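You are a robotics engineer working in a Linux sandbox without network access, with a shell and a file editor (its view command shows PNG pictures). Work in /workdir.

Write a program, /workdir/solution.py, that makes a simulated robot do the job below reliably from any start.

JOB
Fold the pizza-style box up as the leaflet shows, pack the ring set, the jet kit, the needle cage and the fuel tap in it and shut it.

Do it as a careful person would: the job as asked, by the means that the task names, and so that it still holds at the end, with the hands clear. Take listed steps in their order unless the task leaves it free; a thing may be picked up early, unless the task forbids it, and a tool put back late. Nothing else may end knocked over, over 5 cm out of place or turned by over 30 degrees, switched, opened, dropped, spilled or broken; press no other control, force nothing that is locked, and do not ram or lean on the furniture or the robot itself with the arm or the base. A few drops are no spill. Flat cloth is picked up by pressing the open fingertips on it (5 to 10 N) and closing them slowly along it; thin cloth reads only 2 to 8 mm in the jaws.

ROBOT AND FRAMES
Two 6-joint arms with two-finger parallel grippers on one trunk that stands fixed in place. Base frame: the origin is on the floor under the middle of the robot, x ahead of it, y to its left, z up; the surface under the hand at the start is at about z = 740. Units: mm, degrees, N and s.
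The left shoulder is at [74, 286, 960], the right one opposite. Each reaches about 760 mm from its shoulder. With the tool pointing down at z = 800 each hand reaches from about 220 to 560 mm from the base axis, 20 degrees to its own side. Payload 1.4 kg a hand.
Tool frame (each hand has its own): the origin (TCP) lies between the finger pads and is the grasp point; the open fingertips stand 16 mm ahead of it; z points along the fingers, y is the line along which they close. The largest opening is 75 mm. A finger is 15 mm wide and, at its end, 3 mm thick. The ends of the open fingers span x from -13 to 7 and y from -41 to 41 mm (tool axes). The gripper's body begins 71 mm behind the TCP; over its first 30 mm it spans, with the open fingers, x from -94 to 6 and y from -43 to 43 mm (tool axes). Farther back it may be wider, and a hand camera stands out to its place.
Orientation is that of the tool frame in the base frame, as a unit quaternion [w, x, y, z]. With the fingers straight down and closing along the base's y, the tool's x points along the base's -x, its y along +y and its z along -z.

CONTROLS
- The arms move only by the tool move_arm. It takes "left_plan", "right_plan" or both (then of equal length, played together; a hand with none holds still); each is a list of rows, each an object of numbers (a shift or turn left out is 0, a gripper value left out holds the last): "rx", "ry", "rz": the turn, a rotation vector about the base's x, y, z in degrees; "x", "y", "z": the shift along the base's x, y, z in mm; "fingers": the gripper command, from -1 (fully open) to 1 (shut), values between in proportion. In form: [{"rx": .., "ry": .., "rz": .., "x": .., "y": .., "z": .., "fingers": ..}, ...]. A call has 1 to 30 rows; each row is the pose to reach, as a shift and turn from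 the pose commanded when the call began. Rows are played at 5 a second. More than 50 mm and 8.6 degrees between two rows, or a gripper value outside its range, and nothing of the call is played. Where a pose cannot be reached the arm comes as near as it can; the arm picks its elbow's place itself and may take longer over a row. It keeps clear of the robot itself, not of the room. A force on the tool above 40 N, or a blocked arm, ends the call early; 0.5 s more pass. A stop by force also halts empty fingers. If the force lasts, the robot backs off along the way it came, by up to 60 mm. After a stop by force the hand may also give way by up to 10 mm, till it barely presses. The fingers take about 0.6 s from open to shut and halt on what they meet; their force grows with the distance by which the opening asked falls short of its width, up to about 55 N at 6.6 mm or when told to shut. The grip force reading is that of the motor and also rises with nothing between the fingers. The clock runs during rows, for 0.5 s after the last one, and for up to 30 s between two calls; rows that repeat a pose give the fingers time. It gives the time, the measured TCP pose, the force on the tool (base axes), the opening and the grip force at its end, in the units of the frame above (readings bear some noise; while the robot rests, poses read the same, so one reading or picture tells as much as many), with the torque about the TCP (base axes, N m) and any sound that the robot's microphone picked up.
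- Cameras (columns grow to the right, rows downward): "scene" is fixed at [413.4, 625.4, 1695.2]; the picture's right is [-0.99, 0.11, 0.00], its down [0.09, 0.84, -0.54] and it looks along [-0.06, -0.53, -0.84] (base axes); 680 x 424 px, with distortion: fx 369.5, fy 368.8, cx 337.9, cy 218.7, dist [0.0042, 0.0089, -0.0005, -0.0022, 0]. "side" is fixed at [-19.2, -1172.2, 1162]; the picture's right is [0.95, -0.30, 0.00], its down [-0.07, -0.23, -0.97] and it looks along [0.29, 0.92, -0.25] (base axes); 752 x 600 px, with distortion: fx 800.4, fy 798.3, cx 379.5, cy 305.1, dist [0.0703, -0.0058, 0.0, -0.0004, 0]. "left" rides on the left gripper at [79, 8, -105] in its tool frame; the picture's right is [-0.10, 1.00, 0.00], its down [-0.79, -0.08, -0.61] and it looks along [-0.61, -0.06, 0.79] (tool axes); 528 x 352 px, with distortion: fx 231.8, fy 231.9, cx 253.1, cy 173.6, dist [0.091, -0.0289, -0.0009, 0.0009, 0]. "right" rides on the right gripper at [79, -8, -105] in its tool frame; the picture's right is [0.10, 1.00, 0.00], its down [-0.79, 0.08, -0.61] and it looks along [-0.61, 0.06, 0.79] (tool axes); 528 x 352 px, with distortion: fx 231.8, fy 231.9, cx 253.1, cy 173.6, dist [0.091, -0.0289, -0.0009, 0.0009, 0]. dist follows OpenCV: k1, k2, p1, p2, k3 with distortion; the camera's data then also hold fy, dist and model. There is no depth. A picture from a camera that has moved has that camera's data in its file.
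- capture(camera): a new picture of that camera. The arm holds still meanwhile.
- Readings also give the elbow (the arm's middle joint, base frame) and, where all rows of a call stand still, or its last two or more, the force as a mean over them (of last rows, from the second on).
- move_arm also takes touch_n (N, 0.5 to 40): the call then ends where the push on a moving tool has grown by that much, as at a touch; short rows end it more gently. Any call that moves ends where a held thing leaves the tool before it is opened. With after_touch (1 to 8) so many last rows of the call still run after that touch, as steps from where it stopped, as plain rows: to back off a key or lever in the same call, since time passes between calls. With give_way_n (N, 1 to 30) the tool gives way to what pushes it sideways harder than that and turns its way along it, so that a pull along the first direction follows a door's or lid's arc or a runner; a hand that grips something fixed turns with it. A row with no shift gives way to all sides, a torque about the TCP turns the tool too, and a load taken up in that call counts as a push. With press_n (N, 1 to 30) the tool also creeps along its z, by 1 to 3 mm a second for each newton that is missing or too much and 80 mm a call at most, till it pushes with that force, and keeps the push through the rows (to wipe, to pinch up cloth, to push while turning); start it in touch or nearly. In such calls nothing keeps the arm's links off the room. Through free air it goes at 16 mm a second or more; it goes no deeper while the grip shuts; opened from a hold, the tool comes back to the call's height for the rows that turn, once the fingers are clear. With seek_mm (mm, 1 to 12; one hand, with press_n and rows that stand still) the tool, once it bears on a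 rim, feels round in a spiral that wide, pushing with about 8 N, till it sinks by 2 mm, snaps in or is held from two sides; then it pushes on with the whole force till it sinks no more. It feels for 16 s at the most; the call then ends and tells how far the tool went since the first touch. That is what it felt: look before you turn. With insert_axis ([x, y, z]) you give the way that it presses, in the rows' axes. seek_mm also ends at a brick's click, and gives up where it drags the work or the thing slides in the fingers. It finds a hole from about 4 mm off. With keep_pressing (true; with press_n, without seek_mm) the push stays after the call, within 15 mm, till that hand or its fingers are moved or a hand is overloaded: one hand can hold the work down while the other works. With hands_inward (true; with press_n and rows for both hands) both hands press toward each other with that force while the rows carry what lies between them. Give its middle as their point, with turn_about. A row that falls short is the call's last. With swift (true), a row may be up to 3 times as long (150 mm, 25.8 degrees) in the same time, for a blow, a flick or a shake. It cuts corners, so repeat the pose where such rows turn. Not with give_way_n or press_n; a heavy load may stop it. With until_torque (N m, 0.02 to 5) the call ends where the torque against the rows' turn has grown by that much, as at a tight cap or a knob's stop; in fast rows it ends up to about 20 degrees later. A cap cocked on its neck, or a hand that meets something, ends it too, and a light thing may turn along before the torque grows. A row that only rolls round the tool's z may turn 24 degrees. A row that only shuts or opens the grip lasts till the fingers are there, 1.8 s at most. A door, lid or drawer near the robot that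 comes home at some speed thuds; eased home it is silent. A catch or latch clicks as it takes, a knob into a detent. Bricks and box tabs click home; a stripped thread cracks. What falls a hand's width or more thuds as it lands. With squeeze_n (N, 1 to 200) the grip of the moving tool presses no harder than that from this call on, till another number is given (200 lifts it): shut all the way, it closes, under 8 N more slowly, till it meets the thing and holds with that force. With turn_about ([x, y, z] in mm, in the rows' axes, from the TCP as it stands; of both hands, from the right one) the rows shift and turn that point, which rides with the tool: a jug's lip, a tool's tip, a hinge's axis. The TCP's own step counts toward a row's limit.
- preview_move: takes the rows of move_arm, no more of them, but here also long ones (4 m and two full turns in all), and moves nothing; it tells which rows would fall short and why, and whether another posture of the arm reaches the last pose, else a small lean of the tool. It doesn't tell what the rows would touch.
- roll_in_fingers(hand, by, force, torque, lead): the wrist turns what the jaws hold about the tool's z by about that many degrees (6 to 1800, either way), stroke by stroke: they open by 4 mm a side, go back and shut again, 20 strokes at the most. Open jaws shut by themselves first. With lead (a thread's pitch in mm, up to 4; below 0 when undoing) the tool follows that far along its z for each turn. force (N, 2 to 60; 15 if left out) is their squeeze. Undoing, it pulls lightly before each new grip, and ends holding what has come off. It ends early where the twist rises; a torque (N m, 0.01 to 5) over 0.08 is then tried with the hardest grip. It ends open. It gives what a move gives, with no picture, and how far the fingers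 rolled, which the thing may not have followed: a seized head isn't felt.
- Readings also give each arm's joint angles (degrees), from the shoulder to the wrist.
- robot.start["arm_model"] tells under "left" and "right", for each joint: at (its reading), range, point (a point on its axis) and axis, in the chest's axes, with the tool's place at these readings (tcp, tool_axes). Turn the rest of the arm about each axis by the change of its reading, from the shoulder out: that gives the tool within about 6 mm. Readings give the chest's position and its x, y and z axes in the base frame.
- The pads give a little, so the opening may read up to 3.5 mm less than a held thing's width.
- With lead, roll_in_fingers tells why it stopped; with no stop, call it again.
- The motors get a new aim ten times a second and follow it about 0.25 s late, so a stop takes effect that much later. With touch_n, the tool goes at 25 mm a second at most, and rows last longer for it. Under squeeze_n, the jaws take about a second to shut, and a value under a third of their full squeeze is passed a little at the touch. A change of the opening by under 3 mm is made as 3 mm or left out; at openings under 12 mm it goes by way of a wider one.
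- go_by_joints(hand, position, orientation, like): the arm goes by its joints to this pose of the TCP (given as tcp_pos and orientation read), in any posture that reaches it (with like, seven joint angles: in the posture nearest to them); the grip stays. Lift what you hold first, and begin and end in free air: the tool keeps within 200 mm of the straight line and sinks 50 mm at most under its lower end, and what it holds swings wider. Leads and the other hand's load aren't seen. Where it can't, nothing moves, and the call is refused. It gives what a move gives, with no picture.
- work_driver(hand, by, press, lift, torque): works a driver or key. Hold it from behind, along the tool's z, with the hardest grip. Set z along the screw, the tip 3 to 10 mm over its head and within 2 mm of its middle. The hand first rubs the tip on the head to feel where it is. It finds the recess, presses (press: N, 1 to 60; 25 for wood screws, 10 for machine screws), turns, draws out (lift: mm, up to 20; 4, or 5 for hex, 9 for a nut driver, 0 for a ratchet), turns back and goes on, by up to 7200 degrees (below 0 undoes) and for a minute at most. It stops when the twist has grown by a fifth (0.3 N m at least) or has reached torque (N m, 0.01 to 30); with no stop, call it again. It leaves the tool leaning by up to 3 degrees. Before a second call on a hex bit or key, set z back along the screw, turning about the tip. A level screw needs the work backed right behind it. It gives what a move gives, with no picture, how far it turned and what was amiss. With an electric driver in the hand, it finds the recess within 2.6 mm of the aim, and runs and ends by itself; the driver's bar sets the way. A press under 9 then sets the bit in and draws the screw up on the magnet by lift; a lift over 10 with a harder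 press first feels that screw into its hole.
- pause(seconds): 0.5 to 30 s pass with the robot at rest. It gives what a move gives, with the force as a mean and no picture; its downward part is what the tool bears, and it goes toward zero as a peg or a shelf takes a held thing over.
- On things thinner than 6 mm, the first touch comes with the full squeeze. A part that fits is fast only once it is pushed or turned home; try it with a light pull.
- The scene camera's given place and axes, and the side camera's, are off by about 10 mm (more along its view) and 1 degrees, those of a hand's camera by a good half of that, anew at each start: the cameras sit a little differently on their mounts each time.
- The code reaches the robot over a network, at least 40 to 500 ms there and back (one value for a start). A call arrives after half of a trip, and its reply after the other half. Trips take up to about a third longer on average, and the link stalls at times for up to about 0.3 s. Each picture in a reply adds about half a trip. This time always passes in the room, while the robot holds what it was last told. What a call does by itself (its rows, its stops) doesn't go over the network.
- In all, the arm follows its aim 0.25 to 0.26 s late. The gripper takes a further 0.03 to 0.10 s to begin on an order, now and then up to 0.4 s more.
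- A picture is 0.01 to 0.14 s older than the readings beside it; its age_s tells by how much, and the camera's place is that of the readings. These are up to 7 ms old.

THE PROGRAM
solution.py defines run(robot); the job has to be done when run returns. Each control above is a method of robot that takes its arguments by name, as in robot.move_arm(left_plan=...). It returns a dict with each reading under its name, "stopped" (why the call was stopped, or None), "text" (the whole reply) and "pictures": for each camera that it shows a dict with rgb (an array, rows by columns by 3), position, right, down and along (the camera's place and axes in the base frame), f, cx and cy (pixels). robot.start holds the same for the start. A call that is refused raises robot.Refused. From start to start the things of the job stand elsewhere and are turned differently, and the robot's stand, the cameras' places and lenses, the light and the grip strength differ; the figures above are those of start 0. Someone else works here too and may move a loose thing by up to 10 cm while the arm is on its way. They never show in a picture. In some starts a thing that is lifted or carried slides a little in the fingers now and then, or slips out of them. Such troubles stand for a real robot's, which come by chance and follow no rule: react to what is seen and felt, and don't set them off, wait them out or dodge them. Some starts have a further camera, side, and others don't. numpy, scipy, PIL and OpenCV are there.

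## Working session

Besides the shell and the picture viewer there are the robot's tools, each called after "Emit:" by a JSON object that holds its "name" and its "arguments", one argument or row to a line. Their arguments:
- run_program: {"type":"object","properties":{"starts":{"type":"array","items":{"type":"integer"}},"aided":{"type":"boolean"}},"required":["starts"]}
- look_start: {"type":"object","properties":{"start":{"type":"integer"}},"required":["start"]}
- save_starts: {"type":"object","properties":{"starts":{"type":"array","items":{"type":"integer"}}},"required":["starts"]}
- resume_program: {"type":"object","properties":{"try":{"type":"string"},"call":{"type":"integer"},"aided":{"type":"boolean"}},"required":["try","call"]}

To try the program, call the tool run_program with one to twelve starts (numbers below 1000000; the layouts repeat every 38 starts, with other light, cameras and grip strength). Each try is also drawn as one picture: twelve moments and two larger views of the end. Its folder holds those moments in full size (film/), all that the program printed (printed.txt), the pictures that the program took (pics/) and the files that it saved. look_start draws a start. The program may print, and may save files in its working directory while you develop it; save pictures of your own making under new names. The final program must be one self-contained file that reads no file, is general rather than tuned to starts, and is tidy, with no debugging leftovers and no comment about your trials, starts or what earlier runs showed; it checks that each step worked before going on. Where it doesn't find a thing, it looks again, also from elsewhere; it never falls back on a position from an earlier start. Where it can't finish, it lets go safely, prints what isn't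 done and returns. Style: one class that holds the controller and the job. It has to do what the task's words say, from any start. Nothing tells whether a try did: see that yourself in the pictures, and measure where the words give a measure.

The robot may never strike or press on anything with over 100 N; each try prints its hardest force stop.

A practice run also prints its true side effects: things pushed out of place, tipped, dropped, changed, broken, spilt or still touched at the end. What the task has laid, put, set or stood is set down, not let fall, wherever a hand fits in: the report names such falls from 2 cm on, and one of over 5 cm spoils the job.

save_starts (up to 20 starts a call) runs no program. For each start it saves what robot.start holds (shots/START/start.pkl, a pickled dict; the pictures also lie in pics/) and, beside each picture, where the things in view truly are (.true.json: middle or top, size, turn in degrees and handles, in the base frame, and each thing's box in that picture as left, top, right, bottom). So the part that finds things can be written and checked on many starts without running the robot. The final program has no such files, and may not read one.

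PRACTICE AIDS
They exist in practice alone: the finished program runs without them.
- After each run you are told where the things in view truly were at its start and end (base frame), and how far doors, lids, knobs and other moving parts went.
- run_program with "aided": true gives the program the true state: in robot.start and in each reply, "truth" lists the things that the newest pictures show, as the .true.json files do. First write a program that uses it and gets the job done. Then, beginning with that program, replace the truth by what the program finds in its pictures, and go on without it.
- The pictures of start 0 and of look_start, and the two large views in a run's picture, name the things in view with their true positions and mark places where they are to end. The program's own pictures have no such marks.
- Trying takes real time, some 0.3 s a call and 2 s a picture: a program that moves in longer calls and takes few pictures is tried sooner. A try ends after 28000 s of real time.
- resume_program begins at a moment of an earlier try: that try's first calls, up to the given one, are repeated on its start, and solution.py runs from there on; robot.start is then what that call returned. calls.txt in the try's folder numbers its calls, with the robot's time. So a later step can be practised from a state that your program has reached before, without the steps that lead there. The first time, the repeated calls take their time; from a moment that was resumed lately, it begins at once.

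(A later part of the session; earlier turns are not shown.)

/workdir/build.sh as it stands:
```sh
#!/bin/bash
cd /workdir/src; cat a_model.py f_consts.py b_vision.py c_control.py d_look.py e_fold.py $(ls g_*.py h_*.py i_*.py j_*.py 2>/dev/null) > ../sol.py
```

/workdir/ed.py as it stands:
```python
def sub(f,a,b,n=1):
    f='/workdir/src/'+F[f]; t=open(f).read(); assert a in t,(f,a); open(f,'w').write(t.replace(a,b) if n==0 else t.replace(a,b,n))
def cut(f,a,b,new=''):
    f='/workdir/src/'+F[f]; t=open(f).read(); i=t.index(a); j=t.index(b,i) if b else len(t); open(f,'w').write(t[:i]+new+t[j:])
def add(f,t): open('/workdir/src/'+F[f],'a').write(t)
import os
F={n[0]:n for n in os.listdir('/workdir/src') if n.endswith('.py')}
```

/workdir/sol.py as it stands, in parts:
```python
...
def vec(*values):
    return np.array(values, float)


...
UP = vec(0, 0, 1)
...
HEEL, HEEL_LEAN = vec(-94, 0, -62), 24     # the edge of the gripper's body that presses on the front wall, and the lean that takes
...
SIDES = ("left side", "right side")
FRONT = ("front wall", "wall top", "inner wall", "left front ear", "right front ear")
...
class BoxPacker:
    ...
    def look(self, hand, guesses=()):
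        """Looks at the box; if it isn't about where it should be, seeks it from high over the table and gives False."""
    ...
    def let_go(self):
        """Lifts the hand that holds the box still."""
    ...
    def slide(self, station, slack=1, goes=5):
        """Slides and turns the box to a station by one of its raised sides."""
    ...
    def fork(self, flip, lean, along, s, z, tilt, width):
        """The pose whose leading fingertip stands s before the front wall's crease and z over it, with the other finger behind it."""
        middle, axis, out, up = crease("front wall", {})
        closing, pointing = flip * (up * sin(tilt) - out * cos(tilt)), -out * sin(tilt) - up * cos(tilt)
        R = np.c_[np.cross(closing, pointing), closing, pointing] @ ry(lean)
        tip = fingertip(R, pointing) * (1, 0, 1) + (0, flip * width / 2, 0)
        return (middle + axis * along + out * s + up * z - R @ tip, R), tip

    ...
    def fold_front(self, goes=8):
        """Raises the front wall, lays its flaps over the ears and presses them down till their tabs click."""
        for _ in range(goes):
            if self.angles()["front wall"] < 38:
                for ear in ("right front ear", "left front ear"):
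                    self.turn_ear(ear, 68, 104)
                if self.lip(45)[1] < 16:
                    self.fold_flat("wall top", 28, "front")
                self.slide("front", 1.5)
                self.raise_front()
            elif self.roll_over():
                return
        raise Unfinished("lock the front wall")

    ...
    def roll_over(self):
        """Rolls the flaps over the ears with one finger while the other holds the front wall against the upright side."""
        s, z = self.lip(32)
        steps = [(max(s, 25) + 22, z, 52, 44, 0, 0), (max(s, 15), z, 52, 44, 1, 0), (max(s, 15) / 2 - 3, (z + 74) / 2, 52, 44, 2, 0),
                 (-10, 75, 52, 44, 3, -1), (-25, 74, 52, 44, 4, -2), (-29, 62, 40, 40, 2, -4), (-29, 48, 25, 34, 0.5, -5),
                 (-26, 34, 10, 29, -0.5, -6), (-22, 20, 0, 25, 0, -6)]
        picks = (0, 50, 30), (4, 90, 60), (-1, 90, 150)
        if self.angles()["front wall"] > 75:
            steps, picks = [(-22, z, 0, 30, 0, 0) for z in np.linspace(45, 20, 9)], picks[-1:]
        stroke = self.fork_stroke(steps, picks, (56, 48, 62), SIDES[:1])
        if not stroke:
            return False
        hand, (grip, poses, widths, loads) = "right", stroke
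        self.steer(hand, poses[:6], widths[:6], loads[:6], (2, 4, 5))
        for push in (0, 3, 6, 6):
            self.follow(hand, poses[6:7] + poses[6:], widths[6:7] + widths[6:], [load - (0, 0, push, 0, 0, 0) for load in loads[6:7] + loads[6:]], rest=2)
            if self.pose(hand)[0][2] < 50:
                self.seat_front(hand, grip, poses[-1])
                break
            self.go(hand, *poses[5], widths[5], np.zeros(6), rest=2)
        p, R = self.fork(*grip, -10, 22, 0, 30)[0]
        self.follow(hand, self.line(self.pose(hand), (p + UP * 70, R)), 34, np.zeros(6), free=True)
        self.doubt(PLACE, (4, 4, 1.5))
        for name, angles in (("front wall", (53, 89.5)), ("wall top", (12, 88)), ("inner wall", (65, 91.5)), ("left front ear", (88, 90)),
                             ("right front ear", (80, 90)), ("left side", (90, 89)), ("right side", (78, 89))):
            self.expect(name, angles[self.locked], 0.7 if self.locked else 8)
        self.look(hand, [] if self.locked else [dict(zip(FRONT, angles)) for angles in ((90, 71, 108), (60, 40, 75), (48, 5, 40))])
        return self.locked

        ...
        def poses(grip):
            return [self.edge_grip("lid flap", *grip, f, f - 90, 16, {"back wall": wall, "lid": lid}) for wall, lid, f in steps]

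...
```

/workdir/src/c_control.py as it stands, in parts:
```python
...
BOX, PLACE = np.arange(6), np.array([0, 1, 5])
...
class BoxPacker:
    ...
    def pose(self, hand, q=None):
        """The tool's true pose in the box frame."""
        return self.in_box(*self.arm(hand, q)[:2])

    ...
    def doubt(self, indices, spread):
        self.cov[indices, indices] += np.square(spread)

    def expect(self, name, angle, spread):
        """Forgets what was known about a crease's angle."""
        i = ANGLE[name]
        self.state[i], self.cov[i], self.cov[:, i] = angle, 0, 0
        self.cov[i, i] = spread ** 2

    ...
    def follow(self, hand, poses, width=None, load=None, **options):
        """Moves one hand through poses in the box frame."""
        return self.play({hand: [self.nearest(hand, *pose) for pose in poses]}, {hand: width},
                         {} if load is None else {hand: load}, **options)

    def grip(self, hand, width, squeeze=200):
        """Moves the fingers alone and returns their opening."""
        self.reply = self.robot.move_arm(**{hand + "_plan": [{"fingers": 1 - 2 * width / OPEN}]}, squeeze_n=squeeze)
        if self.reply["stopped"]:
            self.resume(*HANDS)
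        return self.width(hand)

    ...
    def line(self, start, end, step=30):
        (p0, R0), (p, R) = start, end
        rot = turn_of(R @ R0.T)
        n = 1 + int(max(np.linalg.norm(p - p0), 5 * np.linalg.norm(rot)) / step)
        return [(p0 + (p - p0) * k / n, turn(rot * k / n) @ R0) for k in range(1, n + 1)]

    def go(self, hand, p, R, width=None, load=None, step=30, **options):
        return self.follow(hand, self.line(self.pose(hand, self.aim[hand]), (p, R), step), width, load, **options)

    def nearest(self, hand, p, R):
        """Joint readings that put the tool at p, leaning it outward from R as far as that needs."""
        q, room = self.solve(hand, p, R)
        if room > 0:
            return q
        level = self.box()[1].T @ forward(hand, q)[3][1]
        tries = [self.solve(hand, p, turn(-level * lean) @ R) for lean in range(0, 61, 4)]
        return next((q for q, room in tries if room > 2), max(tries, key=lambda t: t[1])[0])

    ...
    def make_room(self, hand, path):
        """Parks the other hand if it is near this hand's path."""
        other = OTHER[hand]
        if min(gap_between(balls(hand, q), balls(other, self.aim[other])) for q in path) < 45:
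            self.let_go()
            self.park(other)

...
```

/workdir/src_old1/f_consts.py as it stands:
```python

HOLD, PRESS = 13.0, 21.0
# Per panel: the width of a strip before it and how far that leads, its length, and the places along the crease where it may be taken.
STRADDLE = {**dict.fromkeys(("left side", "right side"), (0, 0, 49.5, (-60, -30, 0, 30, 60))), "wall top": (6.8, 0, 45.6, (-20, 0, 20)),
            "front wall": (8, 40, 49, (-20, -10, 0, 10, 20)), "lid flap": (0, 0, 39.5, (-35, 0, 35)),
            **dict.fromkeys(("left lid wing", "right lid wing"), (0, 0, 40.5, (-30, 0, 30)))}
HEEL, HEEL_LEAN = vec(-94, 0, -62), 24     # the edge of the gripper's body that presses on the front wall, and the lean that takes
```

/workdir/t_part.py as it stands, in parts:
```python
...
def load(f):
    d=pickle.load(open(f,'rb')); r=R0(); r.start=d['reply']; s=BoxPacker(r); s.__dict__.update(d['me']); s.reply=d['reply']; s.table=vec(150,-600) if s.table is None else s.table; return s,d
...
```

```bash
cd /workdir; tail -24 runs/066_start9/log.txt | head -13 | cut -c1-250; cat src/d_look.py
```

```text
127 look r 0.69 d [0. -1. -2.] boxerr [15. -3. -1.] |
128 290s turn_ear r:[-99 -126 50] e[-1 1 1] a[0 0 0] F[0 -1 3] w34/0 D7 |
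130 297s turn_ear r:[-62 -56 51] e[0 -1 0] a[0 0 0] F[5 4 -3] w2/32 D4 | LS=89 LFE=138 ['right hand out of reach, approached as far as the arm can: row 19 (row 19: the arm would meet the other arm; short by 2.0 mm and 3']
131 300s turn_ear r:[-49 -91 50] e[1 5 -1] a[1 0 5] F[5 3 -2] w2/32 D6 | LFE=83
132 302s turn_ear r:[-48 -91 106] e[1 0 1] a[0 0 4] F[-1 -1 -4] w26/0 D11 | LS=73 LFE=71
133 look r 0.77 d [1. -4. 1.] boxerr [14. 1. -1.] |
MARK turn_front_ears call 133 302s 14:41:39 [348. -52. 8.] LS=73 RS=75 LFE=71 RFE=74
choose reach the wall top 2 13.6 right 1 -20 0 40
134 305s let_go l:[7 105 63] e[5 -5 4] a[-1 -1 0] F[0 0 -2] w0/38 D9 |
135 307s travel r:[-4 -164 32] e[-4 -1 -2] a[0 1 1] F[0 2 3] w72/0 D8 |
136 look r 0.75 d [-3. 4. 1.] boxerr [16. -3. -1.] |
137 310s fold_flat r:[-4 -165 18] e[-4 -3 -1] a[-1 0 0] F[-1 -7 23] w62/2 D64 | 349 -56 8
138 314s fold_flat r:[-4 -144 30] e[-4 -4 -7] a[-2 0 -1] F[2 -7 19] w43/12 D74 | 348 -50 8 WT=3 IW=44
    # ------------------------------------------------------------ looking

    def capture(self, camera):
        return self.robot.capture(camera=camera)["pictures"][camera]

    def camera(self, hand):
        """A hand camera's true axes and place, and the axis and the pivot (none for a shift) of each of its errors."""
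        p, R, places, axes = self.arm(hand)
        return R @ self.mount[hand][0], p + R @ self.mount[hand][1], [*zip(axes, places), *((a, None) for a in np.eye(3))]

    def panels(self):
        """The panels' axes and shifts in the base frame."""
        (origin, axes), (Rs, shifts) = self.box(), frames(self.angles())
        return axes @ Rs, origin + shifts @ axes.T

    def hidden(self, name, pic):
        """Where the hands and the arms stand in a picture."""
        R, c, _ = self.camera(name)
        mask = own_hand_mask(pic, self.mount[name], self.width(name))
        for hand in (h for h in HANDS if h != name):
            p, tool, places, _ = self.arm(hand)
            points = hand_points(self.width(hand)) @ tool.T + p
            cube = np.array(list(product((-45, 45), repeat=3)))
            for lump in (points[:48], points[48:], *(np.vstack([a + cube, b + cube]) for a, b in zip(places[1:4], places[2:5]))):
                lump = lump[((lump - c) @ R)[:, 2] > 15]
                if len(lump) > 2:
                    cv2.fillConvexPoly(mask, cv2.convexHull(project(pic, lump, R, c).clip(-3000, 3000).astype(np.int32)), 1)
        return cv2.dilate(mask, np.ones((3, 3), np.uint8)).astype(np.float32)

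    def match_edges(self, hand, pic, layers, span):
        """Seeks each edge that should show within span pixels of its place.

        Against the table it shows by its colour; elsewhere as a step of light, a groove or the dashes of cut flutes."""
        (R, c, _), (axes, shifts), (warmth, light, mask, _) = self.camera(hand), self.panels(), layers
        Rs, ts = axes[EDGE_PANEL], shifts[EDGE_PANEL]
        way = np.einsum("nij,nj->ni", Rs[:, :, :2], EDGE_WAY)
        outward, points = np.cross(way, Rs[:, :, 2]), np.einsum("nij,nj->ni", Rs, np.insert(EDGE_AT, 2, CARD / 2, 1)) + ts
        u, depth = project(pic, points, R, c), (points - c) @ R
        due = (depth[:, 2] > 20) & (np.hypot(depth[:, 0], depth[:, 1]) < 1.5 * depth[:, 2]) & within(u, (3, vec(*mask.shape[::-1]) - 4))
        due = np.flatnonzero(due & (sample(mask, u[:, None])[:, 0] < 0.5))
        if not len(due):
            return due, points[due], u[due], u[due], due, 0
        Rs, way, outward, points, u, panel, kind = (a[due] for a in (Rs, way, outward, points, u, EDGE_PANEL, EDGE_KIND))
        from_above, cut_shows = ((c - points) * Rs[:, :, 2]).sum(1) > 0, (((c - points) * outward).sum(1) > 0) & (kind != GROOVE)
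        near = Rs[:, :, 2] * (from_above[:, None] - 0.5) * CARD
        along = project(pic, points + way, R, c) - u + 1e-9
        normal = unit(along)[:, ::-1] * (-1, 1)
        scale, thick = (((project(pic, points + step, R, c) - u) * normal).sum(1) for step in (outward, near))
        normal, thick, scale = normal * np.sign(scale)[:, None], abs(thick), abs(scale)
        far = np.where(cut_shows[:, None], -near, near)
        hits, shares = cast(axes, shifts, c, np.vstack([points + near + outward * (cut_shows - 0.5 - 1.5 * (kind == GROOVE))[:, None],
                                                        points + far + outward * np.maximum(2.5, 2 / np.maximum(scale, 0.1))[:, None]]))
        ground = c + (points - c) * ((TABLE - c[2]) / np.minimum(points[:, 2:] - c[2], -1))
        alone, bent, raised = hits[len(u):] < 0, np.r_[0, self.state[24:]][panel], points[:, 2] > TABLE + 8
        dashed = (kind == CUT) & cut_shows & (thick > 0.7) & raised & (abs(EDGE_WAY[due, 1]) > 0.5)
        rim = (kind != GROOVE) & alone & (scale >= 0.2) & (ground[:, :2] > self.table + 5).all(1)
        step = raised & ~alone & ~dashed & ((kind == CUT) | (panel == NAMES.index("wall top")))
        step = np.where(kind == GROOVE, from_above & (bent > 35) & (bent < 100), step) & (scale >= 0.2)
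        groove = (kind == GROOVE) & from_above & (bent <= 35) & (scale > 0.3) & (span <= 8)
        u = project(pic, points + far, R, c)
        at, values = np.arange(-span, span + 0.1, 0.5), np.zeros((len(u), 4 * span + 1))
        pixels = u[:, None] + normal[:, None] * at[:, None]

        def strip(image, these, aside, steps):
            """An image's values so far aside of these edges' trial places and so many mm along them."""
            line = (pixels + (normal * np.reshape(aside, (-1, 1)))[:, None])[these]
            return sample(image, line[:, :, None] + along[these, None, None] * np.reshape(steps, (-1, 1)))

        if rim.any():
            drop = (strip(warmth, rim, -1, (-2, 0, 2)) - strip(warmth, rim, 1, (-2, 0, 2))).mean(2)
            values[rim] = np.minimum(np.where(cut_shows[rim, None], drop[..., 1], drop[..., 0]) / 12, 6)
        if step.any():
            values[step] = abs((strip(light, step, -1, (-3, -1, 1, 3)) - strip(light, step, 1, (-3, -1, 1, 3))).mean(2)) / 0.11
        if groove.any():
            sides, middle = (np.mean([strip(light, groove, s * np.maximum(3 * scale, 2), (-4, -2, 0, 2, 4)) for s in ss], (0, 3)) for ss in ((-1, 1), (-0.3, 0, 0.3)))
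            values[groove] = (sides - middle) / 0.025
        if dashed.any():
            inner, middle, outer = (strip(light, dashed, s * (0.8 * thick + 1) - thick, range(-6, 7)) for s in (-1, 0, 1))
            values[dashed] += (np.clip(np.minimum(inner, outer) - middle, 0, 1).mean(2) + abs(middle[..., 2:] - middle[..., :-2]).mean(2)) / 0.135
        offset, height = peaks(values * (sample(mask, pixels) < 0.5), at, span)
        trust = np.select([rim | dashed, step, groove], [1, 0.5, 0.3]) * ((1 - shares[:len(u)]) * np.linalg.norm(points - c, axis=1) < 0.8)
        trust /= np.maximum((np.maximum(1 - cdist(u, u) / 4, 0) * (abs(normal @ normal.T) > 0.9)) @ (trust > 0), 1)
        keep, local = (trust > 0) & (height > 1), np.c_[EDGE_AT[due], CARD * (from_above != cut_shows)]
        return panel[keep], local[keep], (u + normal * offset[:, None])[keep], normal[keep], trust[keep], trust.sum()

    def misfit(self, hand, pic, layers):
        """At how many places of a picture the table shows where the box should, or card where the table should."""
        (R, c, _), (_, _, mask, tones) = self.camera(hand), layers
        points = c + np.insert(grid((-1.1, -0.75), (1.15, 0.62), 0.03).reshape(-1, 2), 2, 1, 1) @ R.T
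        u, ground = project(pic, points, R, c), c + (points - c) * ((TABLE - c[2]) / np.minimum(points[:, 2:] - c[2], -0.01))
        shown = within(u, (1, vec(*mask.shape[::-1]) - 2)) & (sample(mask, u[:, None])[:, 0] < 0.5)
        tones, card = sample(tones, u[shown, None])[:, 0], cast(*self.panels(), c, points[shown])[0] >= 0
        bare = within(ground[shown, :2], (self.table + 15, (self.leaflet[:, 0].min(initial=900) + 60, 500)))
        return np.where(card, within(tones, SHADED_BLUE), within(tones, BROWN) & bare).sum()

    def layers(self, hand, pic):
        """A picture's warmth (once blind to shade on the table, once to shade on the card), its light, where the hands hide it, its hues."""
        (r, g, b), (_, tones, hidden, *_) = np.moveaxis(cv2.GaussianBlur(pic["rgb"].astype(np.float32), (0, 0), 0.6), -1, 0), self.view(hand, pic)
        return np.dstack([1.3 * r - b, 0.82 * r - 1.5 * b]), np.log(r + g + 10), hidden, tones

    def fit(self, hand, pic, layers, spans=(18, 11, 7, 4, 3)):
        """Fits the box's model to a picture, which corrects the box's pose, its angles and the camera's errors.

        Gives how many edge points fit and how many should show."""
        before, prior = self.state.copy(), np.linalg.inv(self.cov)
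        for span in spans:
            panel, local, found, normal, trust, due = self.match_edges(hand, pic, layers, span)
            for _ in range(2):
                (R, c, errors), (axes, shifts), (origin, box) = self.camera(hand), self.panels(), self.box()
                points = np.einsum("nij,nj->ni", axes[panel], local) + shifts[panel]
                u = project(pic, points, R, c)
                miss = ((u - found) * normal).sum(1)
                slope = np.stack([((project(pic, points + e / 10, R, c) - u) * normal).sum(1) * 10 for e in np.eye(3)], 1)
                moment = np.radians(np.cross(points, slope))

                def effect(axis, pivot):
                    return slope @ axis if pivot is None else moment @ axis - np.radians(slope @ np.cross(axis, pivot))

                J = np.zeros((len(miss), len(before)))
                J[:, ERRORS[hand]] = -np.array([effect(*error) for error in errors]).T
                J[:, BOX] = np.c_[slope, np.array([effect(axis, origin) for axis in (box[:, 0], box[:, 1], UP)]).T]
                for i, (_, middle, axis, _) in enumerate(list(PANELS.values())[1:]):
                    J[:, 24 + i] = CARRIED_BY[panel, i] * effect(axes[i + 1] @ (*axis, 0), axes[i + 1] @ (*middle, CARD / 2) + shifts[i + 1])
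                weight = trust / (1 + (miss * 5 / span) ** 2) / max(1.2, span / 3) ** 2
                information = J.T @ (J * weight[:, None]) + prior
                self.state = self.state - np.linalg.solve(information, J.T @ (weight * miss) + prior @ (self.state - before))
                self.state[24:] = np.clip(self.state[24:], -3, 125)
        self.cov = np.linalg.inv((information + information.T) / 2)
        return trust @ np.exp(-(miss / 2) ** 2), due

    def locate(self, hand, pic, guesses=()):
        """Fits a picture, also from other guesses at some angles and at the box's place; False if too few of the edges fit."""
        layers, first, cov = self.layers(hand, pic), self.state, self.cov
        loose = cov + np.diag(np.r_[144, 144, 0, 0, 0, 6, np.zeros(len(first) - 6)])

        def attempt(start, spread, spans, cost):
            self.state, self.cov = start, spread
            good, due = self.fit(hand, pic, layers, spans)
            strain = np.log1p(((self.state - first) ** 2 / (np.diag(cov) + 0.2))[np.r_[PLACE, 24:len(first)]] / 2).sum()
            return good - 0.4 * due - 0.3 * self.misfit(hand, pic, layers) - cost - strain, (self.state, self.cov, good / (due + 5))

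        def guessed(guess, shift):
            start, scale, named = first.copy(), np.ones(len(first)), [ANGLE[name] for name in guess]
            start[:2] += shift
            start[named], scale[named] = list(guess.values()), np.minimum(5 / np.sqrt(np.diag(cov)[named]), 1)
            return attempt(start, loose * np.outer(scale, scale), (26, 13, 6), 0)

        tries = [attempt(first, cov, (18, 11, 7, 4, 3), 0)]
        for enough, starts in ((0.7 + bool(guesses), [(guess, 0) for guess in ({}, *guesses)]),
                               (0.55, [({}, 24 * vec(cos(a), sin(a))) for a in range(0, 360, 60)]),
                               (0.4, [({}, 50 * vec(cos(a), sin(a))) for a in range(0, 360, 36)])):
            if self.choose(tries, "see the box")[2] < enough:
                rough = sorted((guessed(*start) for start in starts), key=lambda pair: -pair[0])
                tries += [attempt(state, loose, (7, 4, 3), 2) for _, (state, *_) in rough[:2]]
        state, spread, share = self.choose(tries, "see the box")
        jumped = np.linalg.norm((state - first)[:2]) > 12 + 4 * np.sqrt(cov[0, 0] + cov[1, 1])
        seen = share > (0.7 if jumped else 0.43)
        self.state, self.cov = (state, spread) if seen else (first, cov)
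        self.fitted = share
        return seen

    def look(self, hand, guesses=()):
        """Looks at the box; if it isn't about where it should be, seeks it from high over the table and gives False."""
        if self.locate(hand, self.capture(hand), guesses):
            return True
        self.let_go()
        for stance in STANCES:
            for h in HANDS:
                self.travel(h, stance_joints(h, stance), alone=True)
            pics = {h: self.capture(h) for h in HANDS}
            if self.find_box([self.view(h, pics[h]) for h in HANDS], range(-48, 49, 4)) and any([self.locate(h, pics[h], guesses) for h in HANDS]):
                return False
        raise Unfinished("find the box")

    def gauge(self, hand, shares):
        """Measures how far a panel has risen, from a second viewpoint too if the first tells little."""
        guesses = [{name: a * share for name, share in shares.items()} for a in range(0, 100, 13)]
        named = [ANGLE[name] for name in shares]
        if self.look(hand, guesses) and self.cov[np.ix_(named, named)].sum() > 5 and self.state[named].sum() < 45:
            (p, R), out, obstacles = self.pose(hand), crease(next(iter(shares)), {})[2], [self.obstacles()]
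            for aside in (85, 60, -110):
                score, path = self.rate(hand, [(p + out * aside + UP * 25, R)], OPEN, obstacles)
                if score > 3:
                    self.travel(hand, path[0])
                    self.doubt(named, 5)
                    return self.look(hand, guesses)

    def approach(self, hand, p, R, width, later=()):
        """Brings a hand to a pose and looks; False if the box turns out to lie elsewhere."""
        self.travel(hand, self.nearest(hand, p, R), width, later=later)
        return self.look(hand) and np.linalg.norm(self.pose(hand)[0] - p) < 30

    def view(self, hand, pic):
        """A picture's hues less those of the table, where the hands hide it, and its camera."""
        tones, hidden = hues(cv2.GaussianBlur(pic["rgb"], (0, 0), 0.7)), self.hidden(hand, pic)
        table = (tones[..., 0] < -0.15) & (tones[..., 2] > 4) & (hidden < 0.5)
        if table.sum() > 15000 or hand not in self.blue:
            self.blue[hand] = np.median(tones[table], 0)
        return pic, tones - self.blue[hand], hidden, *self.camera(hand)[:2]

    def find_box(self, views, turns):
        """Seeks the box's outline all over the table, at these turns from its last one."""
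        step, start, best = 5, self.state[PLACE], (400, None)
        places = grid((-300, -900), (1100, 900), step)
        field = sum(shown * (2.0 * within(tones, BROWN) - 1) for tones, shown in (top_view(view, places, TABLE) for view in views))
        for swing in turns:
            self.state[5] = start[2] + swing
            mask, corner = shadow(self.outlines(), views[0][-1], TABLE, step)
            _, score, _, (column, row) = cv2.minMaxLoc(overlap(field, mask))
            if score > best[0]:
                best = score, start + (*(places[row, column] - corner), swing)
        self.state[PLACE] = start if best[1] is None else best[1]
        self.cov[PLACE], self.cov[:, PLACE] = 0, 0
        self.doubt(PLACE, (30, 30, 6))
        return best[1] is not None

    def spread(self, stance):
        """Brings both hands, open, to poses high over the table."""
        paths = {}
        for hand in HANDS:
            q = stance_joints(hand, stance)
            paths[hand] = list(np.linspace(self.aim[hand], q, 2 + int(abs(q - self.aim[hand]).max() / 7))[1:])
        self.play(paths, dict.fromkeys(HANDS, OPEN), dict.fromkeys(HANDS, np.zeros(6)), rest=2, free=True)

    def survey(self):
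        """Finds the cameras' mounts, the blank, the table's edges, the leaflet and the parts."""
        views, found, fits = [], False, dict.fromkeys(HANDS, 0.5)
        for stance in STANCES:
            self.spread(stance)
            pics = {hand: self.capture(hand) for hand in HANDS}
            for hand in (h for h in HANDS if fits[h] < 0.75):
                mount, fit = camera_mount(pics[hand], hand, self.width(hand))
                if fit > fits[hand]:
                    self.mount[hand], fits[hand] = mount, fit
            found = found or self.find_box([self.view(hand, pics[hand]) for hand in HANDS], range(-80, 81, 4))
            for hand in HANDS:
                if found:
                    self.fit(hand, pics[hand], self.layers(hand, pics[hand]), (28, 20, 12, 7, 4, 3))
                views.append(self.view(hand, pics[hand]))
            if found and len(views) > 2:
                self.map_table(views)
                sightings = {name: max((find_part(view, name, self.table) for view in views), key=lambda s: s[1]) for name in PARTS}
                self.parts = {name: place for name, (place, score) in sightings.items() if score > 0.45}
                if min(score for _, score in sightings.values()) > SURE:
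                    break
        if not found:
            raise Unfinished("find the blank")
        self.map_table(views)

    def outlines(self):
        """The panels' outlines in the base frame."""
        return [np.insert(outline, 2, 0, 1) @ R.T + shift for outline, R, shift in zip(OUTLINES, *self.panels())]

    def map_table(self, views):
        places = grid((100, -700), (900, 700), 5)
        seen, free, blank = np.zeros((3, *places.shape[:2]), np.uint8)
        for view in views:
            tones, shown = top_view(view, places, TABLE)
            seen |= shown
            free |= shown & within(tones, BLUE)
        for outline in self.outlines() + [footprint(name, place, 12) for name, place in self.parts.items()]:
            cv2.fillPoly(blank, [((outline[:, :2] - places[0, 0]) / 5).round().astype(np.int32)[:, ::-1]], 1)
        blank = cv2.dilate(blank, np.ones((3, 3), np.uint8))
        top = cv2.morphologyEx(free, cv2.MORPH_OPEN, np.ones((9, 9), np.uint8))
        near = np.argmax(top.sum(1) > 30)
        self.table = places[near, np.argmax(top[near:near + 70].sum(0) > 15)]
        other = seen & (1 - (free | blank))
        other &= cv2.dilate(cv2.morphologyEx(other, cv2.MORPH_OPEN, np.ones((13, 19), np.uint8)), np.ones((7, 9), np.uint8))
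        other[:near + 45] = 0
        foot = [places[np.argmax(column), j] for j, column in enumerate(other.T) if j % 4 == 0 and column.any()]
        self.leaflet = np.array([(x + 0.45 * h, y, TABLE + h) for x, y in foot if y > self.table[1] for h in range(0, 271, 30)]).reshape(-1, 3)
```

```bash
cd /workdir; cat > e1.py <<'EOF'
from ed import *
cut('g','        for push in (0, 3, 6, 6):',None,'''        for _ in range(10):
            whole = self.follow(hand, poses[6:7] + poses[6:], widths[6:7] + widths[6:], loads[6:7] + loads[6:], rest=2)
            whole = whole or any(self.follow(hand, poses[-1:] * 2, widths[-1], loads[-1], rest=2) for _ in range(3))
            if self.pose(hand)[0][2] < (59 if whole else 63) and self.seat_front(hand, grip, poses[-1]):
                break
            self.go(hand, *poses[5], widths[5], np.zeros(6), rest=2)
        p, R = self.fork(*grip, -10 if self.locked else -22, 22, 0, 30)[0]
        self.insist(hand, (vec(*p[:2], max(p[2], self.pose(hand)[0][2])), R), 34 if self.locked else 68)
        self.insist(hand, (p + UP * 70, R))
        self.doubt(PLACE, (4, 4, 1.5))
        for name, angles in (("front wall", (53, 89.5)), ("wall top", (12, 88)), ("inner wall", (65, 91.5)), ("left front ear", (86, 90)),
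                             ("right front ear", (80, 90)), ("left side", (90 if self.holder else 80, 89)), ("right side", (78, 89))):
            self.expect(name, angles[self.locked], 0.7 if self.locked else 8)
        caught = dict(zip(FRONT + SIDES, (90, 71, 108, 90, 90, 88, 88)))
        self.look(hand, [] if self.locked else [caught] + [dict(zip(FRONT, angles)) for angles in ((60, 40, 75), (48, 5, 40), (88, 20, 120))])
        return self.locked

    def seat_front(self, hand, grip, start):
        """Presses the doubled wall down with the gripper's body while the fingers knead it, till its tabs click.

        False if the wall turns out not to be between the fingers."""
        end = self.fork(grip[0], HEEL_LEAN, grip[2], -9, 16, -2, 10)[0]
        self.follow(hand, self.line(start, (end[0] + UP * 10, end[1]), 30), [24, 21, 18, 16], np.zeros(6), free=True)
        self.follow(hand, [end] * 3, 16, np.zeros(6))
        if self.pose(hand)[0][2] > 55:
            return False
        for force, width in ((10, 16), (10, 14), (17, 14)):
            self.bear(hand, end, force, width)
        self.let_go()
        for force, width in ((27, 11), (27, 6.5)) * 2 + ((29, 11), (29, 5)) * 2 + ((29, 11),):
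            self.bear(hand, end, force, width)
        self.follow(hand, [end] * 4, 30, [np.r_[-UP * f, HEEL] for f in (20, 15, 7, 0)])
        return True

    def bear(self, hand, pose, force, width):
        """Leans the gripper's body on the front wall, harder in small steps, unless its tabs are home."""
        for _ in range(6):
            if self.locked:
                return
            now = -self.load[hand][2]
            forces = now + min(force - now, 7) * vec(0.4, 0.8, 1)
            self.follow(hand, [pose] * 3, width if now > force - 7.1 else None, [np.r_[-UP * f, HEEL] for f in forces], rest=2)
            if -self.load[hand][2] > force - 0.1:
                return
''')
sub('g','''            elif self.roll_over():
                return
''','''            else:
                self.slide("front", 2.5)
                if self.roll_over():
                    return
''')
sub('c','''    def nearest(self, hand, p, R):''','''    def insist(self, hand, pose, width=None):
        """Goes to a pose with no load, taking the move up again where the robot stops it."""
        return any(self.go(hand, *pose, width, np.zeros(6), free=True) for _ in range(4))

    def nearest(self, hand, p, R):''')
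sub('c','for q in path) < 45:','for q in path) < 70:')
EOF
python3 e1.py; ./build.sh; for s in 11 12 20; do echo == $s; awk '/MARK pack_parts/{f=1} f' runs/066_start$s/log.txt | cut -c1-210; done
```

```text
== 11
MARK pack_parts call 429 916s 14:58:55 [392. 19. -5.] LS=89 RS=90 LFE=90 RFE=90 LBE=89 RBE=88 FW=89 WT=89 IW=90 BW=32 LID=4 LW=88 RW=89 FL=66
430 917s travel l:[-2 346 32] e[-2 -1 -2] a[0 0 0] F[-6 -5 3] w0/44 D5 |
431 918s get_behind l:[-2 301 27] e[-2 -2 -2] a[0 0 -1] F[-1 1 2] w0/44 D8 |
432 923s travel r:[-2 -127 53] e[-2 0 -2] a[0 1 0] F[0 0 2] w0/40 D4 |
433 look r 0.64 d [-1. 0. 1.] boxerr [-8. -4. -1.] |
434 924s lower_lid r:[-2 -107 47] e[-2 2 1] a[0 0 0] F[-5 -3 4] w0/40 D9 |
435 928s lower_lid l:[1 72 125] e[1 2 3] a[0 -1 0] F[0 2 -3] w0/45 D10 | BW=90 LID=24
436 930s lower_lid l:[1 67 75] e[1 -5 5] a[-2 0 0] F[-7 0 2] w75/0 D11 | RBE=90 LID=65 FL=66
437 932s lower_lid r:[-1 -113 78] e[-1 4 1] a[1 0 0] F[-7 -3 1] w0/40 D6 |
438 look r 0.37 LOST d [0. 0. 0.] boxerr [-9. -4. -1.] |
439 935s let_go l:[3 73 110] e[3 2 1] a[0 -1 0] F[-1 1 -3] w75/0 D11 | 393 17 -4 ring[360 -15 752 -95 0] BW=85 LID=50
440 937s travel l:[-154 179 260] e[-1 0 1] a[0 0 0] F[3 0 3] w75/0 D6 | 391 17 -3 jet [356 49 753 -94 0] LID=34
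441 940s travel r:[-119 -295 266] e[0 0 3] a[0 0 0] F[-1 1 -4] w0/40 D6 | RBE=88 BW=46
443 look l 0.00 LOST d [0. 0. 0.] boxerr [-170. -544. -19.] BW~88(46) LID~62(34) |
443 look r 0.29 LOST d [0. 0. 0.] boxerr [-170. -544. -19.] BW~88(46) LID~62(34) |
444 944s travel l:[-80 661 215] e[-8 3 4] a[1 2 0] F[-10 3 -3] w75/0 D11 | 400 13 -9 fuel[437 35 753 81 0] jet [369 48 753 -99 0] need[432 -32 753 81 0] ring[366 -16 752 -99 0] BW=31 LID=53 FL=96
445 946s travel r:[68 337 190] e[2 2 -2] a[0 0 0] F[-8 -5 -3] w0/40 D6 |
447 look l 0.00 LOST d [0. 0. 0.] boxerr [99. 630. -29.] BW~88(31) LID~62(52) FL~65(96) |
447 look r 0.00 LOST d [0. 0. 0.] boxerr [99. 630. -29.] BW~88(31) LID~62(52) FL~65(96) |
448 950s travel l:[61 -353 220] e[1 1 1] a[0 -1 0] F[4 5 2] w75/0 D2 | LID=26 FL=79
449 952s travel r:[481 -924 204] e[2 -1 1] a[0 0 0] F[6 3 2] w0/40 D2 | BW=33
451 look l 0.00 LOST d [0. 0. 0.] boxerr [-122. -779. -77.] BW~88(33) LID~62(26) FL~65(79) |
451 look r 0.29 LOST d [0. 0. 0.] boxerr [-122. -779. -77.] BW~88(33) LID~62(26) FL~65(79) |
END FAIL find the box
== 12
MARK pack_parts call 346 879s 14:56:19 [387. 5. -8.] LS=89 RS=89 LFE=90 RFE=90 LBE=91 RBE=89 FW=89 WT=87 IW=92 BW=32 LID=3 LW=86 RW=90 FL=65
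347 880s travel l:[0 348 32] e[0 0 -3] a[0 0 0] F[-9 -5 2] w0/39 D5 |
348 882s get_behind l:[-2 302 30] e[-2 0 1] a[0 0 0] F[8 5 -3] w0/40 D11 |
349 886s travel r:[-2 -129 53] e[-2 -1 -2] a[0 1 0] F[1 0 2] w0/40 D3 |
350 look r 0.63 d [3. 1. -0.] boxerr [-12. 6. 1.] |
351 888s lower_lid r:[-3 -110 47] e[-3 0 0] a[0 1 0] F[0 -2 2] w0/41 D9 |
352 892s lower_lid l:[-1 73 124] e[-1 2 3] a[0 0 0] F[0 3 -2] w0/40 D12 | 386 2 -8 fuel[428 28 753 82 0] jet [356 38 753 82 0] need[418 -41 753 -98 0] ring[352 -32 752 -7 0] BW=90 LID=26
353 895s lower_lid l:[0 68 76] e[0 -4 6] a[-2 0 0] F[-7 2 4] w75/0 D12 | LID=65
354 896s lower_lid r:[3 -114 80] e[3 3 4] a[1 -1 0] F[-5 -4 0] w0/40 D7 |
355 look r 0.28 LOST d [0. 0. 0.] boxerr [-12. 10. 1.] |
356 900s let_go l:[4 72 111] e[4 1 1] a[-1 -1 -1] F[-1 1 -3] w75/0 D10 | 388 -1 -8 BW=85 LID=50
357 902s travel l:[-164 192 266] e[-4 -1 4] a[0 0 0] F[4 -2 3] w75/0 D6 | 386 -1 -7
358 905s travel r:[-95 -283 267] e[2 -1 6] a[0 0 0] F[-1 2 -3] w0/41 D4 | BW=46 LID=34
360 look l 0.00 LOST d [0. 0. 0.] boxerr [240. 442. -48.] BW~88(46) LID~62(34) |
360 look r 0.20 LOST d [0. 0. 0.] boxerr [240. 442. -48.] BW~88(46) LID~62(34) |
361 911s travel l:[110 -368 212] e[-1 -1 0] a[0 0 0] F[-10 -4 -3] w75/0 D4 | 393 -1 -11 fuel[436 24 753 79 0] jet [365 38 753 79 0] need[423 -45 753 -101 0] ring[358 -32 752 -11 0] BW=44 FL=82
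362 913s travel r:[421 -554 188] e[0 4 -1] a[0 0 0] F[-3 -8 -2] w0/41 D6 |
364 look l 0.47 d [14. -49. 3.] boxerr [1. 56. -2.] BW~89(44) LID~59(36) FL~64(82) |
364 look r 0.41 LOST d [0. 0. 0.] boxerr [1. 56. -2.] BW~89(44) LID~59(36) FL~64(82) |
365 921s travel r:[0 -115 167] e[0 1 1] a[0 0 0] F[7 4 1] w40/0 D7 |
366 look r 0.19 LOST d [0. 0. 0.] boxerr [1. 56. -2.] LID~90(36) FL~88(82) |
367 927s travel l:[-184 123 263] e[1 -3 -1] a[0 -1 0] F[4 -1 3] w75/0 D6 |
368 930s travel r:[-77 -342 264] e[0 -4 3] a[0 0 0] F[3 3 3] w40/0 D5 |
370 look l 0.04 LOST d [0. 0. 0.] boxerr [267. 459. 5.] BW~87(44) LID~90(35) FL~88(82) |
370 look r 0.13 LOST d [0. 0. 0.] boxerr [267. 459. 5.] BW~87(44) LID~90(35) FL~88(82) |
371 936s travel l:[-242 -344 217] e[-2 2 2] a[0 1 0] F[-8 4 -3] w75/0 D8 |
372 939s travel r:[-183 -697 189] e[7 4 0] a[1 -1 0] F[-9 -2 -1] w40/0 D5 |
374 look l 0.50 d [27. 12. 2.] boxerr [-21. -14. -4.] BW~91(44) LID~94(36) FL~88(82) |
374 look r 0.76 d [-27. -26. 2.] boxerr [-6. -0. 1.] BW~48(44) LID~29(36) FL~70(82) |
375 949s travel l:[-6 350 31] e[-6 3 -3] a[1 1 0] F[-9 -5 2] w0/41 D7 |
376 951s get_behind l:[-2 303 29] e[-2 0 0] a[0 0 -1] F[-1 0 2] w0/41 D11 |
377 954s travel r:[-4 -129 54] e[-4 -1 -2] a[0 0 0] F[0 1 3] w0/41 D3 |
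378 look r 0.58 d [2. -2. -1.] boxerr [-5. 1. 1.] BW~49(44) LID~29(35) |
379 956s lower_lid r:[1 -111 45] e[1 -1 -1] a[0 0 0] F[-4 -1 4] w0/41 D7 |
380 960s lower_lid l:[-1 78 112] e[-1 -1 4] a[-1 0 0] F[-1 1 -2] w0/41 D11 | BW=81 LID=50
381 963s lower_lid l:[0 67 89] e[0 -4 19] a[-3 1 1] F[-8 4 8] w75/0 D25 | 392 -5 -10 fuel[434 21 753 79 0] jet [363 34 753 79 0] need[422 -48 753 -100 0] ring[356 -36 752 -10 0] BW=90 LID=58
382 964s lower_lid r:[2 -116 79] e[2 1 3] a[1 0 0] F[-5 -3 0] w0/41 D6 |
383 look r 0.49 d [-3. -0. -0.] boxerr [-5. 4. 1.] FL~68(81) |
384 967s tuck_flap r:[2 -82 80] e[2 7 3] a[1 0 0] F[-6 -4 1] w0/42 D12 | FL=89
385 969s tuck_flap r:[0 -78 80] e[1 7 6] a[1 0 0] F[-4 -4 1] w0/42 D14 | FL=95
386 970s tuck_flap l:[0 66 84] e[0 -3 21] a[-3 1 0] F[-6 4 19] w75/0 D67 | LID=63 FL=103
387 972s tuck_flap r:[3 -129 101] e[3 -2 1] a[0 0 0] F[5 3 -1] w0/41 D8 | LID=64 FL=82
388 974s tuck_flap l:[0 64 82] e[0 -4 27] a[-2 1 1] F[-4 4 24] w74/0 D71 | LID=66
389 975s tuck_flap r:[2 -77 94] e[2 -1 -2] a[0 0 0] F[-5 -5 0] w0/42 D4 | FL=116
390 979s tuck_flap r:[-7 -84 49] e[-7 -8 -19] a[-2 1 0] F[1 1 12] w0/42 D47 | BW=89 LID=69 FL=104
391 981s tuck_flap r:[4 -133 131] e[4 2 3] a[0 -1 0] F[5 3 0] w0/42 D10 | FL=81
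392 985s shut l:[-1 205 187] e[-1 1 2] a[-1 0 0] F[-2 1 -3] w75/0 D12 | LID=39
393 986s travel r:[2 -114 169] e[2 2 4] a[0 0 0] F[0 -1 -4] w40/0 D8 | BW=48
394 look r 0.63 d [-1. 3. -0.] LID~35(39) FL~70(81) |
395 991s travel l:[-5 352 29] e[-5 4 -5] a[0 0 0] F[1 2 1] w0/40 D8 |
396 993s get_behind l:[1 304 25] e[1 2 -4] a[0 -1 0] F[-8 -5 1] w0/40 D7 |
397 995s travel r:[-2 -128 51] e[-2 -1 -4] a[0 0 0] F[1 1 3] w0/42 D3 |
398 look r 0.61 d [6. 1. 0.] boxerr [-7. 1. -0.] BW~52(48) LID~34(39) |
399 997s lower_lid r:[-4 -108 47] e[-4 1 0] a[0 0 0] F[1 -1 3] w0/41 D8 | LBE=89
400 1001s lower_lid l:[1 81 101] e[1 -2 1] a[-1 0 0] F[-1 0 -3] w0/40 D12 | BW=81 LID=53
401 1003s lower_lid l:[1 69 76] e[1 -3 7] a[-2 0 0] F[-7 1 2] w75/1 D12 | 392 -7 -11 fuel[435 18 753 79 0] need[422 -51 753 -101 0] BW=90 LID=69
402 1005s lower_lid r:[2 -117 76] e[2 0 0] a[0 0 0] F[-4 -2 0] w0/42 D4 |
403 look r 0.29 LOST d [0. 0. 0.] boxerr [-7. 3. 1.] LID~62(69) FL~70(81) |
404 1009s let_go l:[1 72 110] e[1 1 0] a[0 -1 0] F[-1 1 -3] w75/0 D13 | jet [364 31 753 79 0] ring[357 -39 752 -10 0] BW=84 LID=55
405 1012s travel l:[-184 193 266] e[-4 -1 2] a[0 -1 0] F[3 -1 1] w75/0 D5 |
406 1015s travel r:[-92 -276 265] e[-2 1 4] a[0 0 0] F[-2 0 -5] w0/42 D7 | BW=49 LID=40
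408 look l 0.00 LOST d [0. 0. 0.] boxerr [234. 440. -48.] BW~88(49) LID~62(40) FL~70(81) |
408 look r 0.10 LOST d [0. 0. 0.] boxerr [234. 440. -48.] BW~88(49) LID~62(40) FL~70(81) |
409 1021s travel l:[123 -362 219] e[-9 -7 3] a[-1 1 -1] F[-10 -5 -2] w75/1 D13 | 400 -8 -14 fuel[444 15 753 75 0] jet [374 33 753 75 0] need[427 -54 753 -104 0] ring[363 -37 752 -14 0] BW=35 LID=61 FL=106
410 1023s travel r:[453 -524 187] e[1 3 -3] a[0 0 0] F[-3 -7 -2] w0/42 D6 |
412 look l 0.00 LOST d [0. 0. 0.] boxerr [178. 538. -92.] BW~88(36) FL~70(105) |
412 look r 0.15 LOST d [0. 0. 0.] boxerr [178. 538. -92.] BW~88(36) FL~70(105) |
413 1029s travel l:[260 -197 224] e[0 -1 -1] a[0 1 0] F[-2 5 3] w75/0 D5 | LID=37 FL=82
414 1031s travel r:[945 9 200] e[2 0 0] a[0 0 0] F[0 7 2] w0/42 D4 |
416 look l 0.04 LOST d [0. 0. 0.] boxerr [-90. -44. -52.] BW~88(35) LID~62(37) FL~70(82) |
416 look r 0.00 LOST d [0. 0. 0.] boxerr [-90. -44. -52.] BW~88(35) LID~62(37) FL~70(82) |
END FAIL find the box
== 20
MARK pack_parts call 436 964s 15:00:24 [375. -5. -9.] LS=89 RS=89 LFE=90 RFE=90 LBE=90 RBE=87 FW=89 WT=89 IW=90 BW=32 LID=4 LW=92 RW=87 FL=64
437 966s travel l:[-2 348 31] e[-2 0 -3] a[0 1 0] F[-6 -3 4] w0/40 D9 |
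438 967s get_behind l:[-2 301 25] e[-2 -2 -4] a[0 1 -1] F[0 0 2] w0/38 D7 |
439 971s travel r:[2 -128 50] e[2 0 -5] a[0 0 -1] F[0 0 3] w0/38 D5 |
440 look r 0.62 d [1. 3. 1.] boxerr [8. 13. 2.] |
441 973s lower_lid r:[-3 -107 42] e[-3 3 -4] a[0 1 1] F[-2 -2 2] w0/37 D5 |
442 977s lower_lid l:[0 73 122] e[0 2 1] a[-1 1 0] F[-1 3 -3] w0/39 D13 | RBE=90 BW=90 LID=25
443 979s lower_lid l:[1 68 75] e[1 -4 5] a[-2 0 0] F[-6 2 2] w75/0 D11 | 376 -7 -10 LID=64
444 981s lower_lid r:[-1 -116 77] e[-1 1 0] a[0 0 0] F[-7 -3 2] w0/37 D4 |
445 look r 0.40 LOST d [0. 0. 0.] boxerr [7. 15. 3.] |
446 984s let_go l:[1 70 109] e[1 -1 0] a[0 -1 0] F[1 2 -3] w74/0 D13 | fuel[412 15 753 80 0] need[407 -50 753 -99 0] BW=85 LID=50
447 986s travel l:[-166 196 255] e[-3 2 -3] a[0 0 1] F[3 -2 3] w75/0 D5 | 374 -8 -9 ring[340 -44 752 81 0]
448 989s travel r:[-83 -276 267] e[1 -3 6] a[0 0 0] F[-1 1 -3] w0/38 D2 | BW=46 LID=34
450 look l 0.00 LOST d [0. 0. 0.] boxerr [312. 512. -46.] BW~88(46) LID~62(34) |
450 look r 0.10 LOST d [0. 0. 0.] boxerr [312. 512. -46.] BW~88(46) LID~62(34) |
451 994s travel l:[134 -446 212] e[-6 -3 2] a[-1 1 0] F[-10 -5 -3] w75/0 D9 | 390 -8 -16 fuel[428 10 753 73 0] jet [363 34 753 74 0] need[416 -53 753 -105 0] ring[351 -39 752 74 0] RBE=87 BW=44 LID=42 FL=112
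452 996s travel r:[447 -615 188] e[0 1 -4] a[0 0 0] F[-3 -8 -2] w0/38 D8 |
454 look l 0.00 LOST d [0. 0. 0.] boxerr [165. 499. -87.] BW~88(44) LID~62(42) FL~65(112) |
454 look r 0.09 LOST d [0. 0. 0.] boxerr [165. 499. -87.] BW~88(44) LID~62(42) FL~65(112) |
455 1001s travel l:[201 -195 218] e[-1 -1 -1] a[0 0 1] F[-3 6 1] w75/0 D4 | LID=25 FL=77
456 1003s travel r:[892 1 202] e[1 3 0] a[1 0 0] F[1 6 3] w0/38 D3 | BW=32
458 look l 0.00 LOST d [0. 0. 0.] boxerr [-68. -775. -71.] BW~88(32) LID~62(25) FL~65(77) |
458 look r 0.23 LOST d [0. 0. 0.] boxerr [-68. -775. -71.] BW~88(32) LID~62(25) FL~65(77) |
END FAIL find the box
```

```bash
cd /workdir; for s in 3 6 7 11 12 20; do echo == $s; grep -B1 LOST runs/066_start$s/log.txt | grep -v '^--' | awk '/LOST/{print p " :: " $0} {p=$3}' | cut -c1-150; done
```

```text
== 3
travel :: 188 look r 0.43 LOST d [0. 0. 0.] boxerr [-8. -5. -0.] RFE~80(75) FW~69(50) WT~20(6) IW~72(62) |
travel :: 218 look r 0.42 LOST d [0. 0. 0.] boxerr [-7. -4. -1.] RFE~80(76) FW~71(51) WT~13(6) IW~72(63) |
== 6
travel :: 237 look r 0.43 LOST d [0. 0. 0.] boxerr [-11. 6. 1.] FW~66(52) WT~20(5) IW~71(64) |
== 7
lower_lid :: 345 look r 0.42 LOST d [0. 0. 0.] boxerr [-16. 3. -2.] WT~88(83) IW~92(96) |
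travel :: 354 look l 0.17 LOST d [0. 0. 0.] boxerr [-6. 126. -45.] WT~88(83) BW~88(33) LID~62(46) RW~95(89) FL~66(94) |
l :: 354 look r 0.19 LOST d [0. 0. 0.] boxerr [-6. 126. -45.] WT~88(83) BW~88(33) LID~62(46) RW~95(89) FL~66(94) |
travel :: 358 look l 0.11 LOST d [0. 0. 0.] boxerr [-7. 77. -93.] WT~88(83) IW~92(96) BW~88(33) LID~62(25) RW~95(89) FL~66(79) |
l :: 358 look r 0.41 LOST d [0. 0. 0.] boxerr [-7. 77. -93.] WT~88(83) IW~92(96) BW~88(33) LID~62(25) RW~95(89) FL~66(79) |
== 11
travel :: 177 look r 0.41 LOST d [0. 0. 0.] boxerr [-11. -5. -1.] RS~85(78) IW~73(69) | t1
travel :: 350 look l 0.38 LOST d [0. 0. 0.] boxerr [-1. -6. -1.] |
lower_lid :: 438 look r 0.37 LOST d [0. 0. 0.] boxerr [-9. -4. -1.] |
travel :: 443 look l 0.00 LOST d [0. 0. 0.] boxerr [-170. -544. -19.] BW~88(46) LID~62(34) |
l :: 443 look r 0.29 LOST d [0. 0. 0.] boxerr [-170. -544. -19.] BW~88(46) LID~62(34) |
travel :: 447 look l 0.00 LOST d [0. 0. 0.] boxerr [99. 630. -29.] BW~88(31) LID~62(52) FL~65(96) |
l :: 447 look r 0.00 LOST d [0. 0. 0.] boxerr [99. 630. -29.] BW~88(31) LID~62(52) FL~65(96) |
travel :: 451 look l 0.00 LOST d [0. 0. 0.] boxerr [-122. -779. -77.] BW~88(33) LID~62(26) FL~65(79) |
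l :: 451 look r 0.29 LOST d [0. 0. 0.] boxerr [-122. -779. -77.] BW~88(33) LID~62(26) FL~65(79) |
== 12
lower_lid :: 355 look r 0.28 LOST d [0. 0. 0.] boxerr [-12. 10. 1.] |
travel :: 360 look l 0.00 LOST d [0. 0. 0.] boxerr [240. 442. -48.] BW~88(46) LID~62(34) |
l :: 360 look r 0.20 LOST d [0. 0. 0.] boxerr [240. 442. -48.] BW~88(46) LID~62(34) |
l :: 364 look r 0.41 LOST d [0. 0. 0.] boxerr [1. 56. -2.] BW~89(44) LID~59(36) FL~64(82) |
travel :: 366 look r 0.19 LOST d [0. 0. 0.] boxerr [1. 56. -2.] LID~90(36) FL~88(82) |
travel :: 370 look l 0.04 LOST d [0. 0. 0.] boxerr [267. 459. 5.] BW~87(44) LID~90(35) FL~88(82) |
l :: 370 look r 0.13 LOST d [0. 0. 0.] boxerr [267. 459. 5.] BW~87(44) LID~90(35) FL~88(82) |
lower_lid :: 403 look r 0.29 LOST d [0. 0. 0.] boxerr [-7. 3. 1.] LID~62(69) FL~70(81) |
travel :: 408 look l 0.00 LOST d [0. 0. 0.] boxerr [234. 440. -48.] BW~88(49) LID~62(40) FL~70(81) |
l :: 408 look r 0.10 LOST d [0. 0. 0.] boxerr [234. 440. -48.] BW~88(49) LID~62(40) FL~70(81) |
travel :: 412 look l 0.00 LOST d [0. 0. 0.] boxerr [178. 538. -92.] BW~88(36) FL~70(105) |
l :: 412 look r 0.15 LOST d [0. 0. 0.] boxerr [178. 538. -92.] BW~88(36) FL~70(105) |
travel :: 416 look l 0.04 LOST d [0. 0. 0.] boxerr [-90. -44. -52.] BW~88(35) LID~62(37) FL~70(82) |
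l :: 416 look r 0.00 LOST d [0. 0. 0.] boxerr [-90. -44. -52.] BW~88(35) LID~62(37) FL~70(82) |
== 20
lower_lid :: 445 look r 0.40 LOST d [0. 0. 0.] boxerr [7. 15. 3.] |
travel :: 450 look l 0.00 LOST d [0. 0. 0.] boxerr [312. 512. -46.] BW~88(46) LID~62(34) |
l :: 450 look r 0.10 LOST d [0. 0. 0.] boxerr [312. 512. -46.] BW~88(46) LID~62(34) |
travel :: 454 look l 0.00 LOST d [0. 0. 0.] boxerr [165. 499. -87.] BW~88(44) LID~62(42) FL~65(112) |
l :: 454 look r 0.09 LOST d [0. 0. 0.] boxerr [165. 499. -87.] BW~88(44) LID~62(42) FL~65(112) |
travel :: 458 look l 0.00 LOST d [0. 0. 0.] boxerr [-68. -775. -71.] BW~88(32) LID~62(25) FL~65(77) |
l :: 458 look r 0.23 LOST d [0. 0. 0.] boxerr [-68. -775. -71.] BW~88(32) LID~62(25) FL~65(77) |
```

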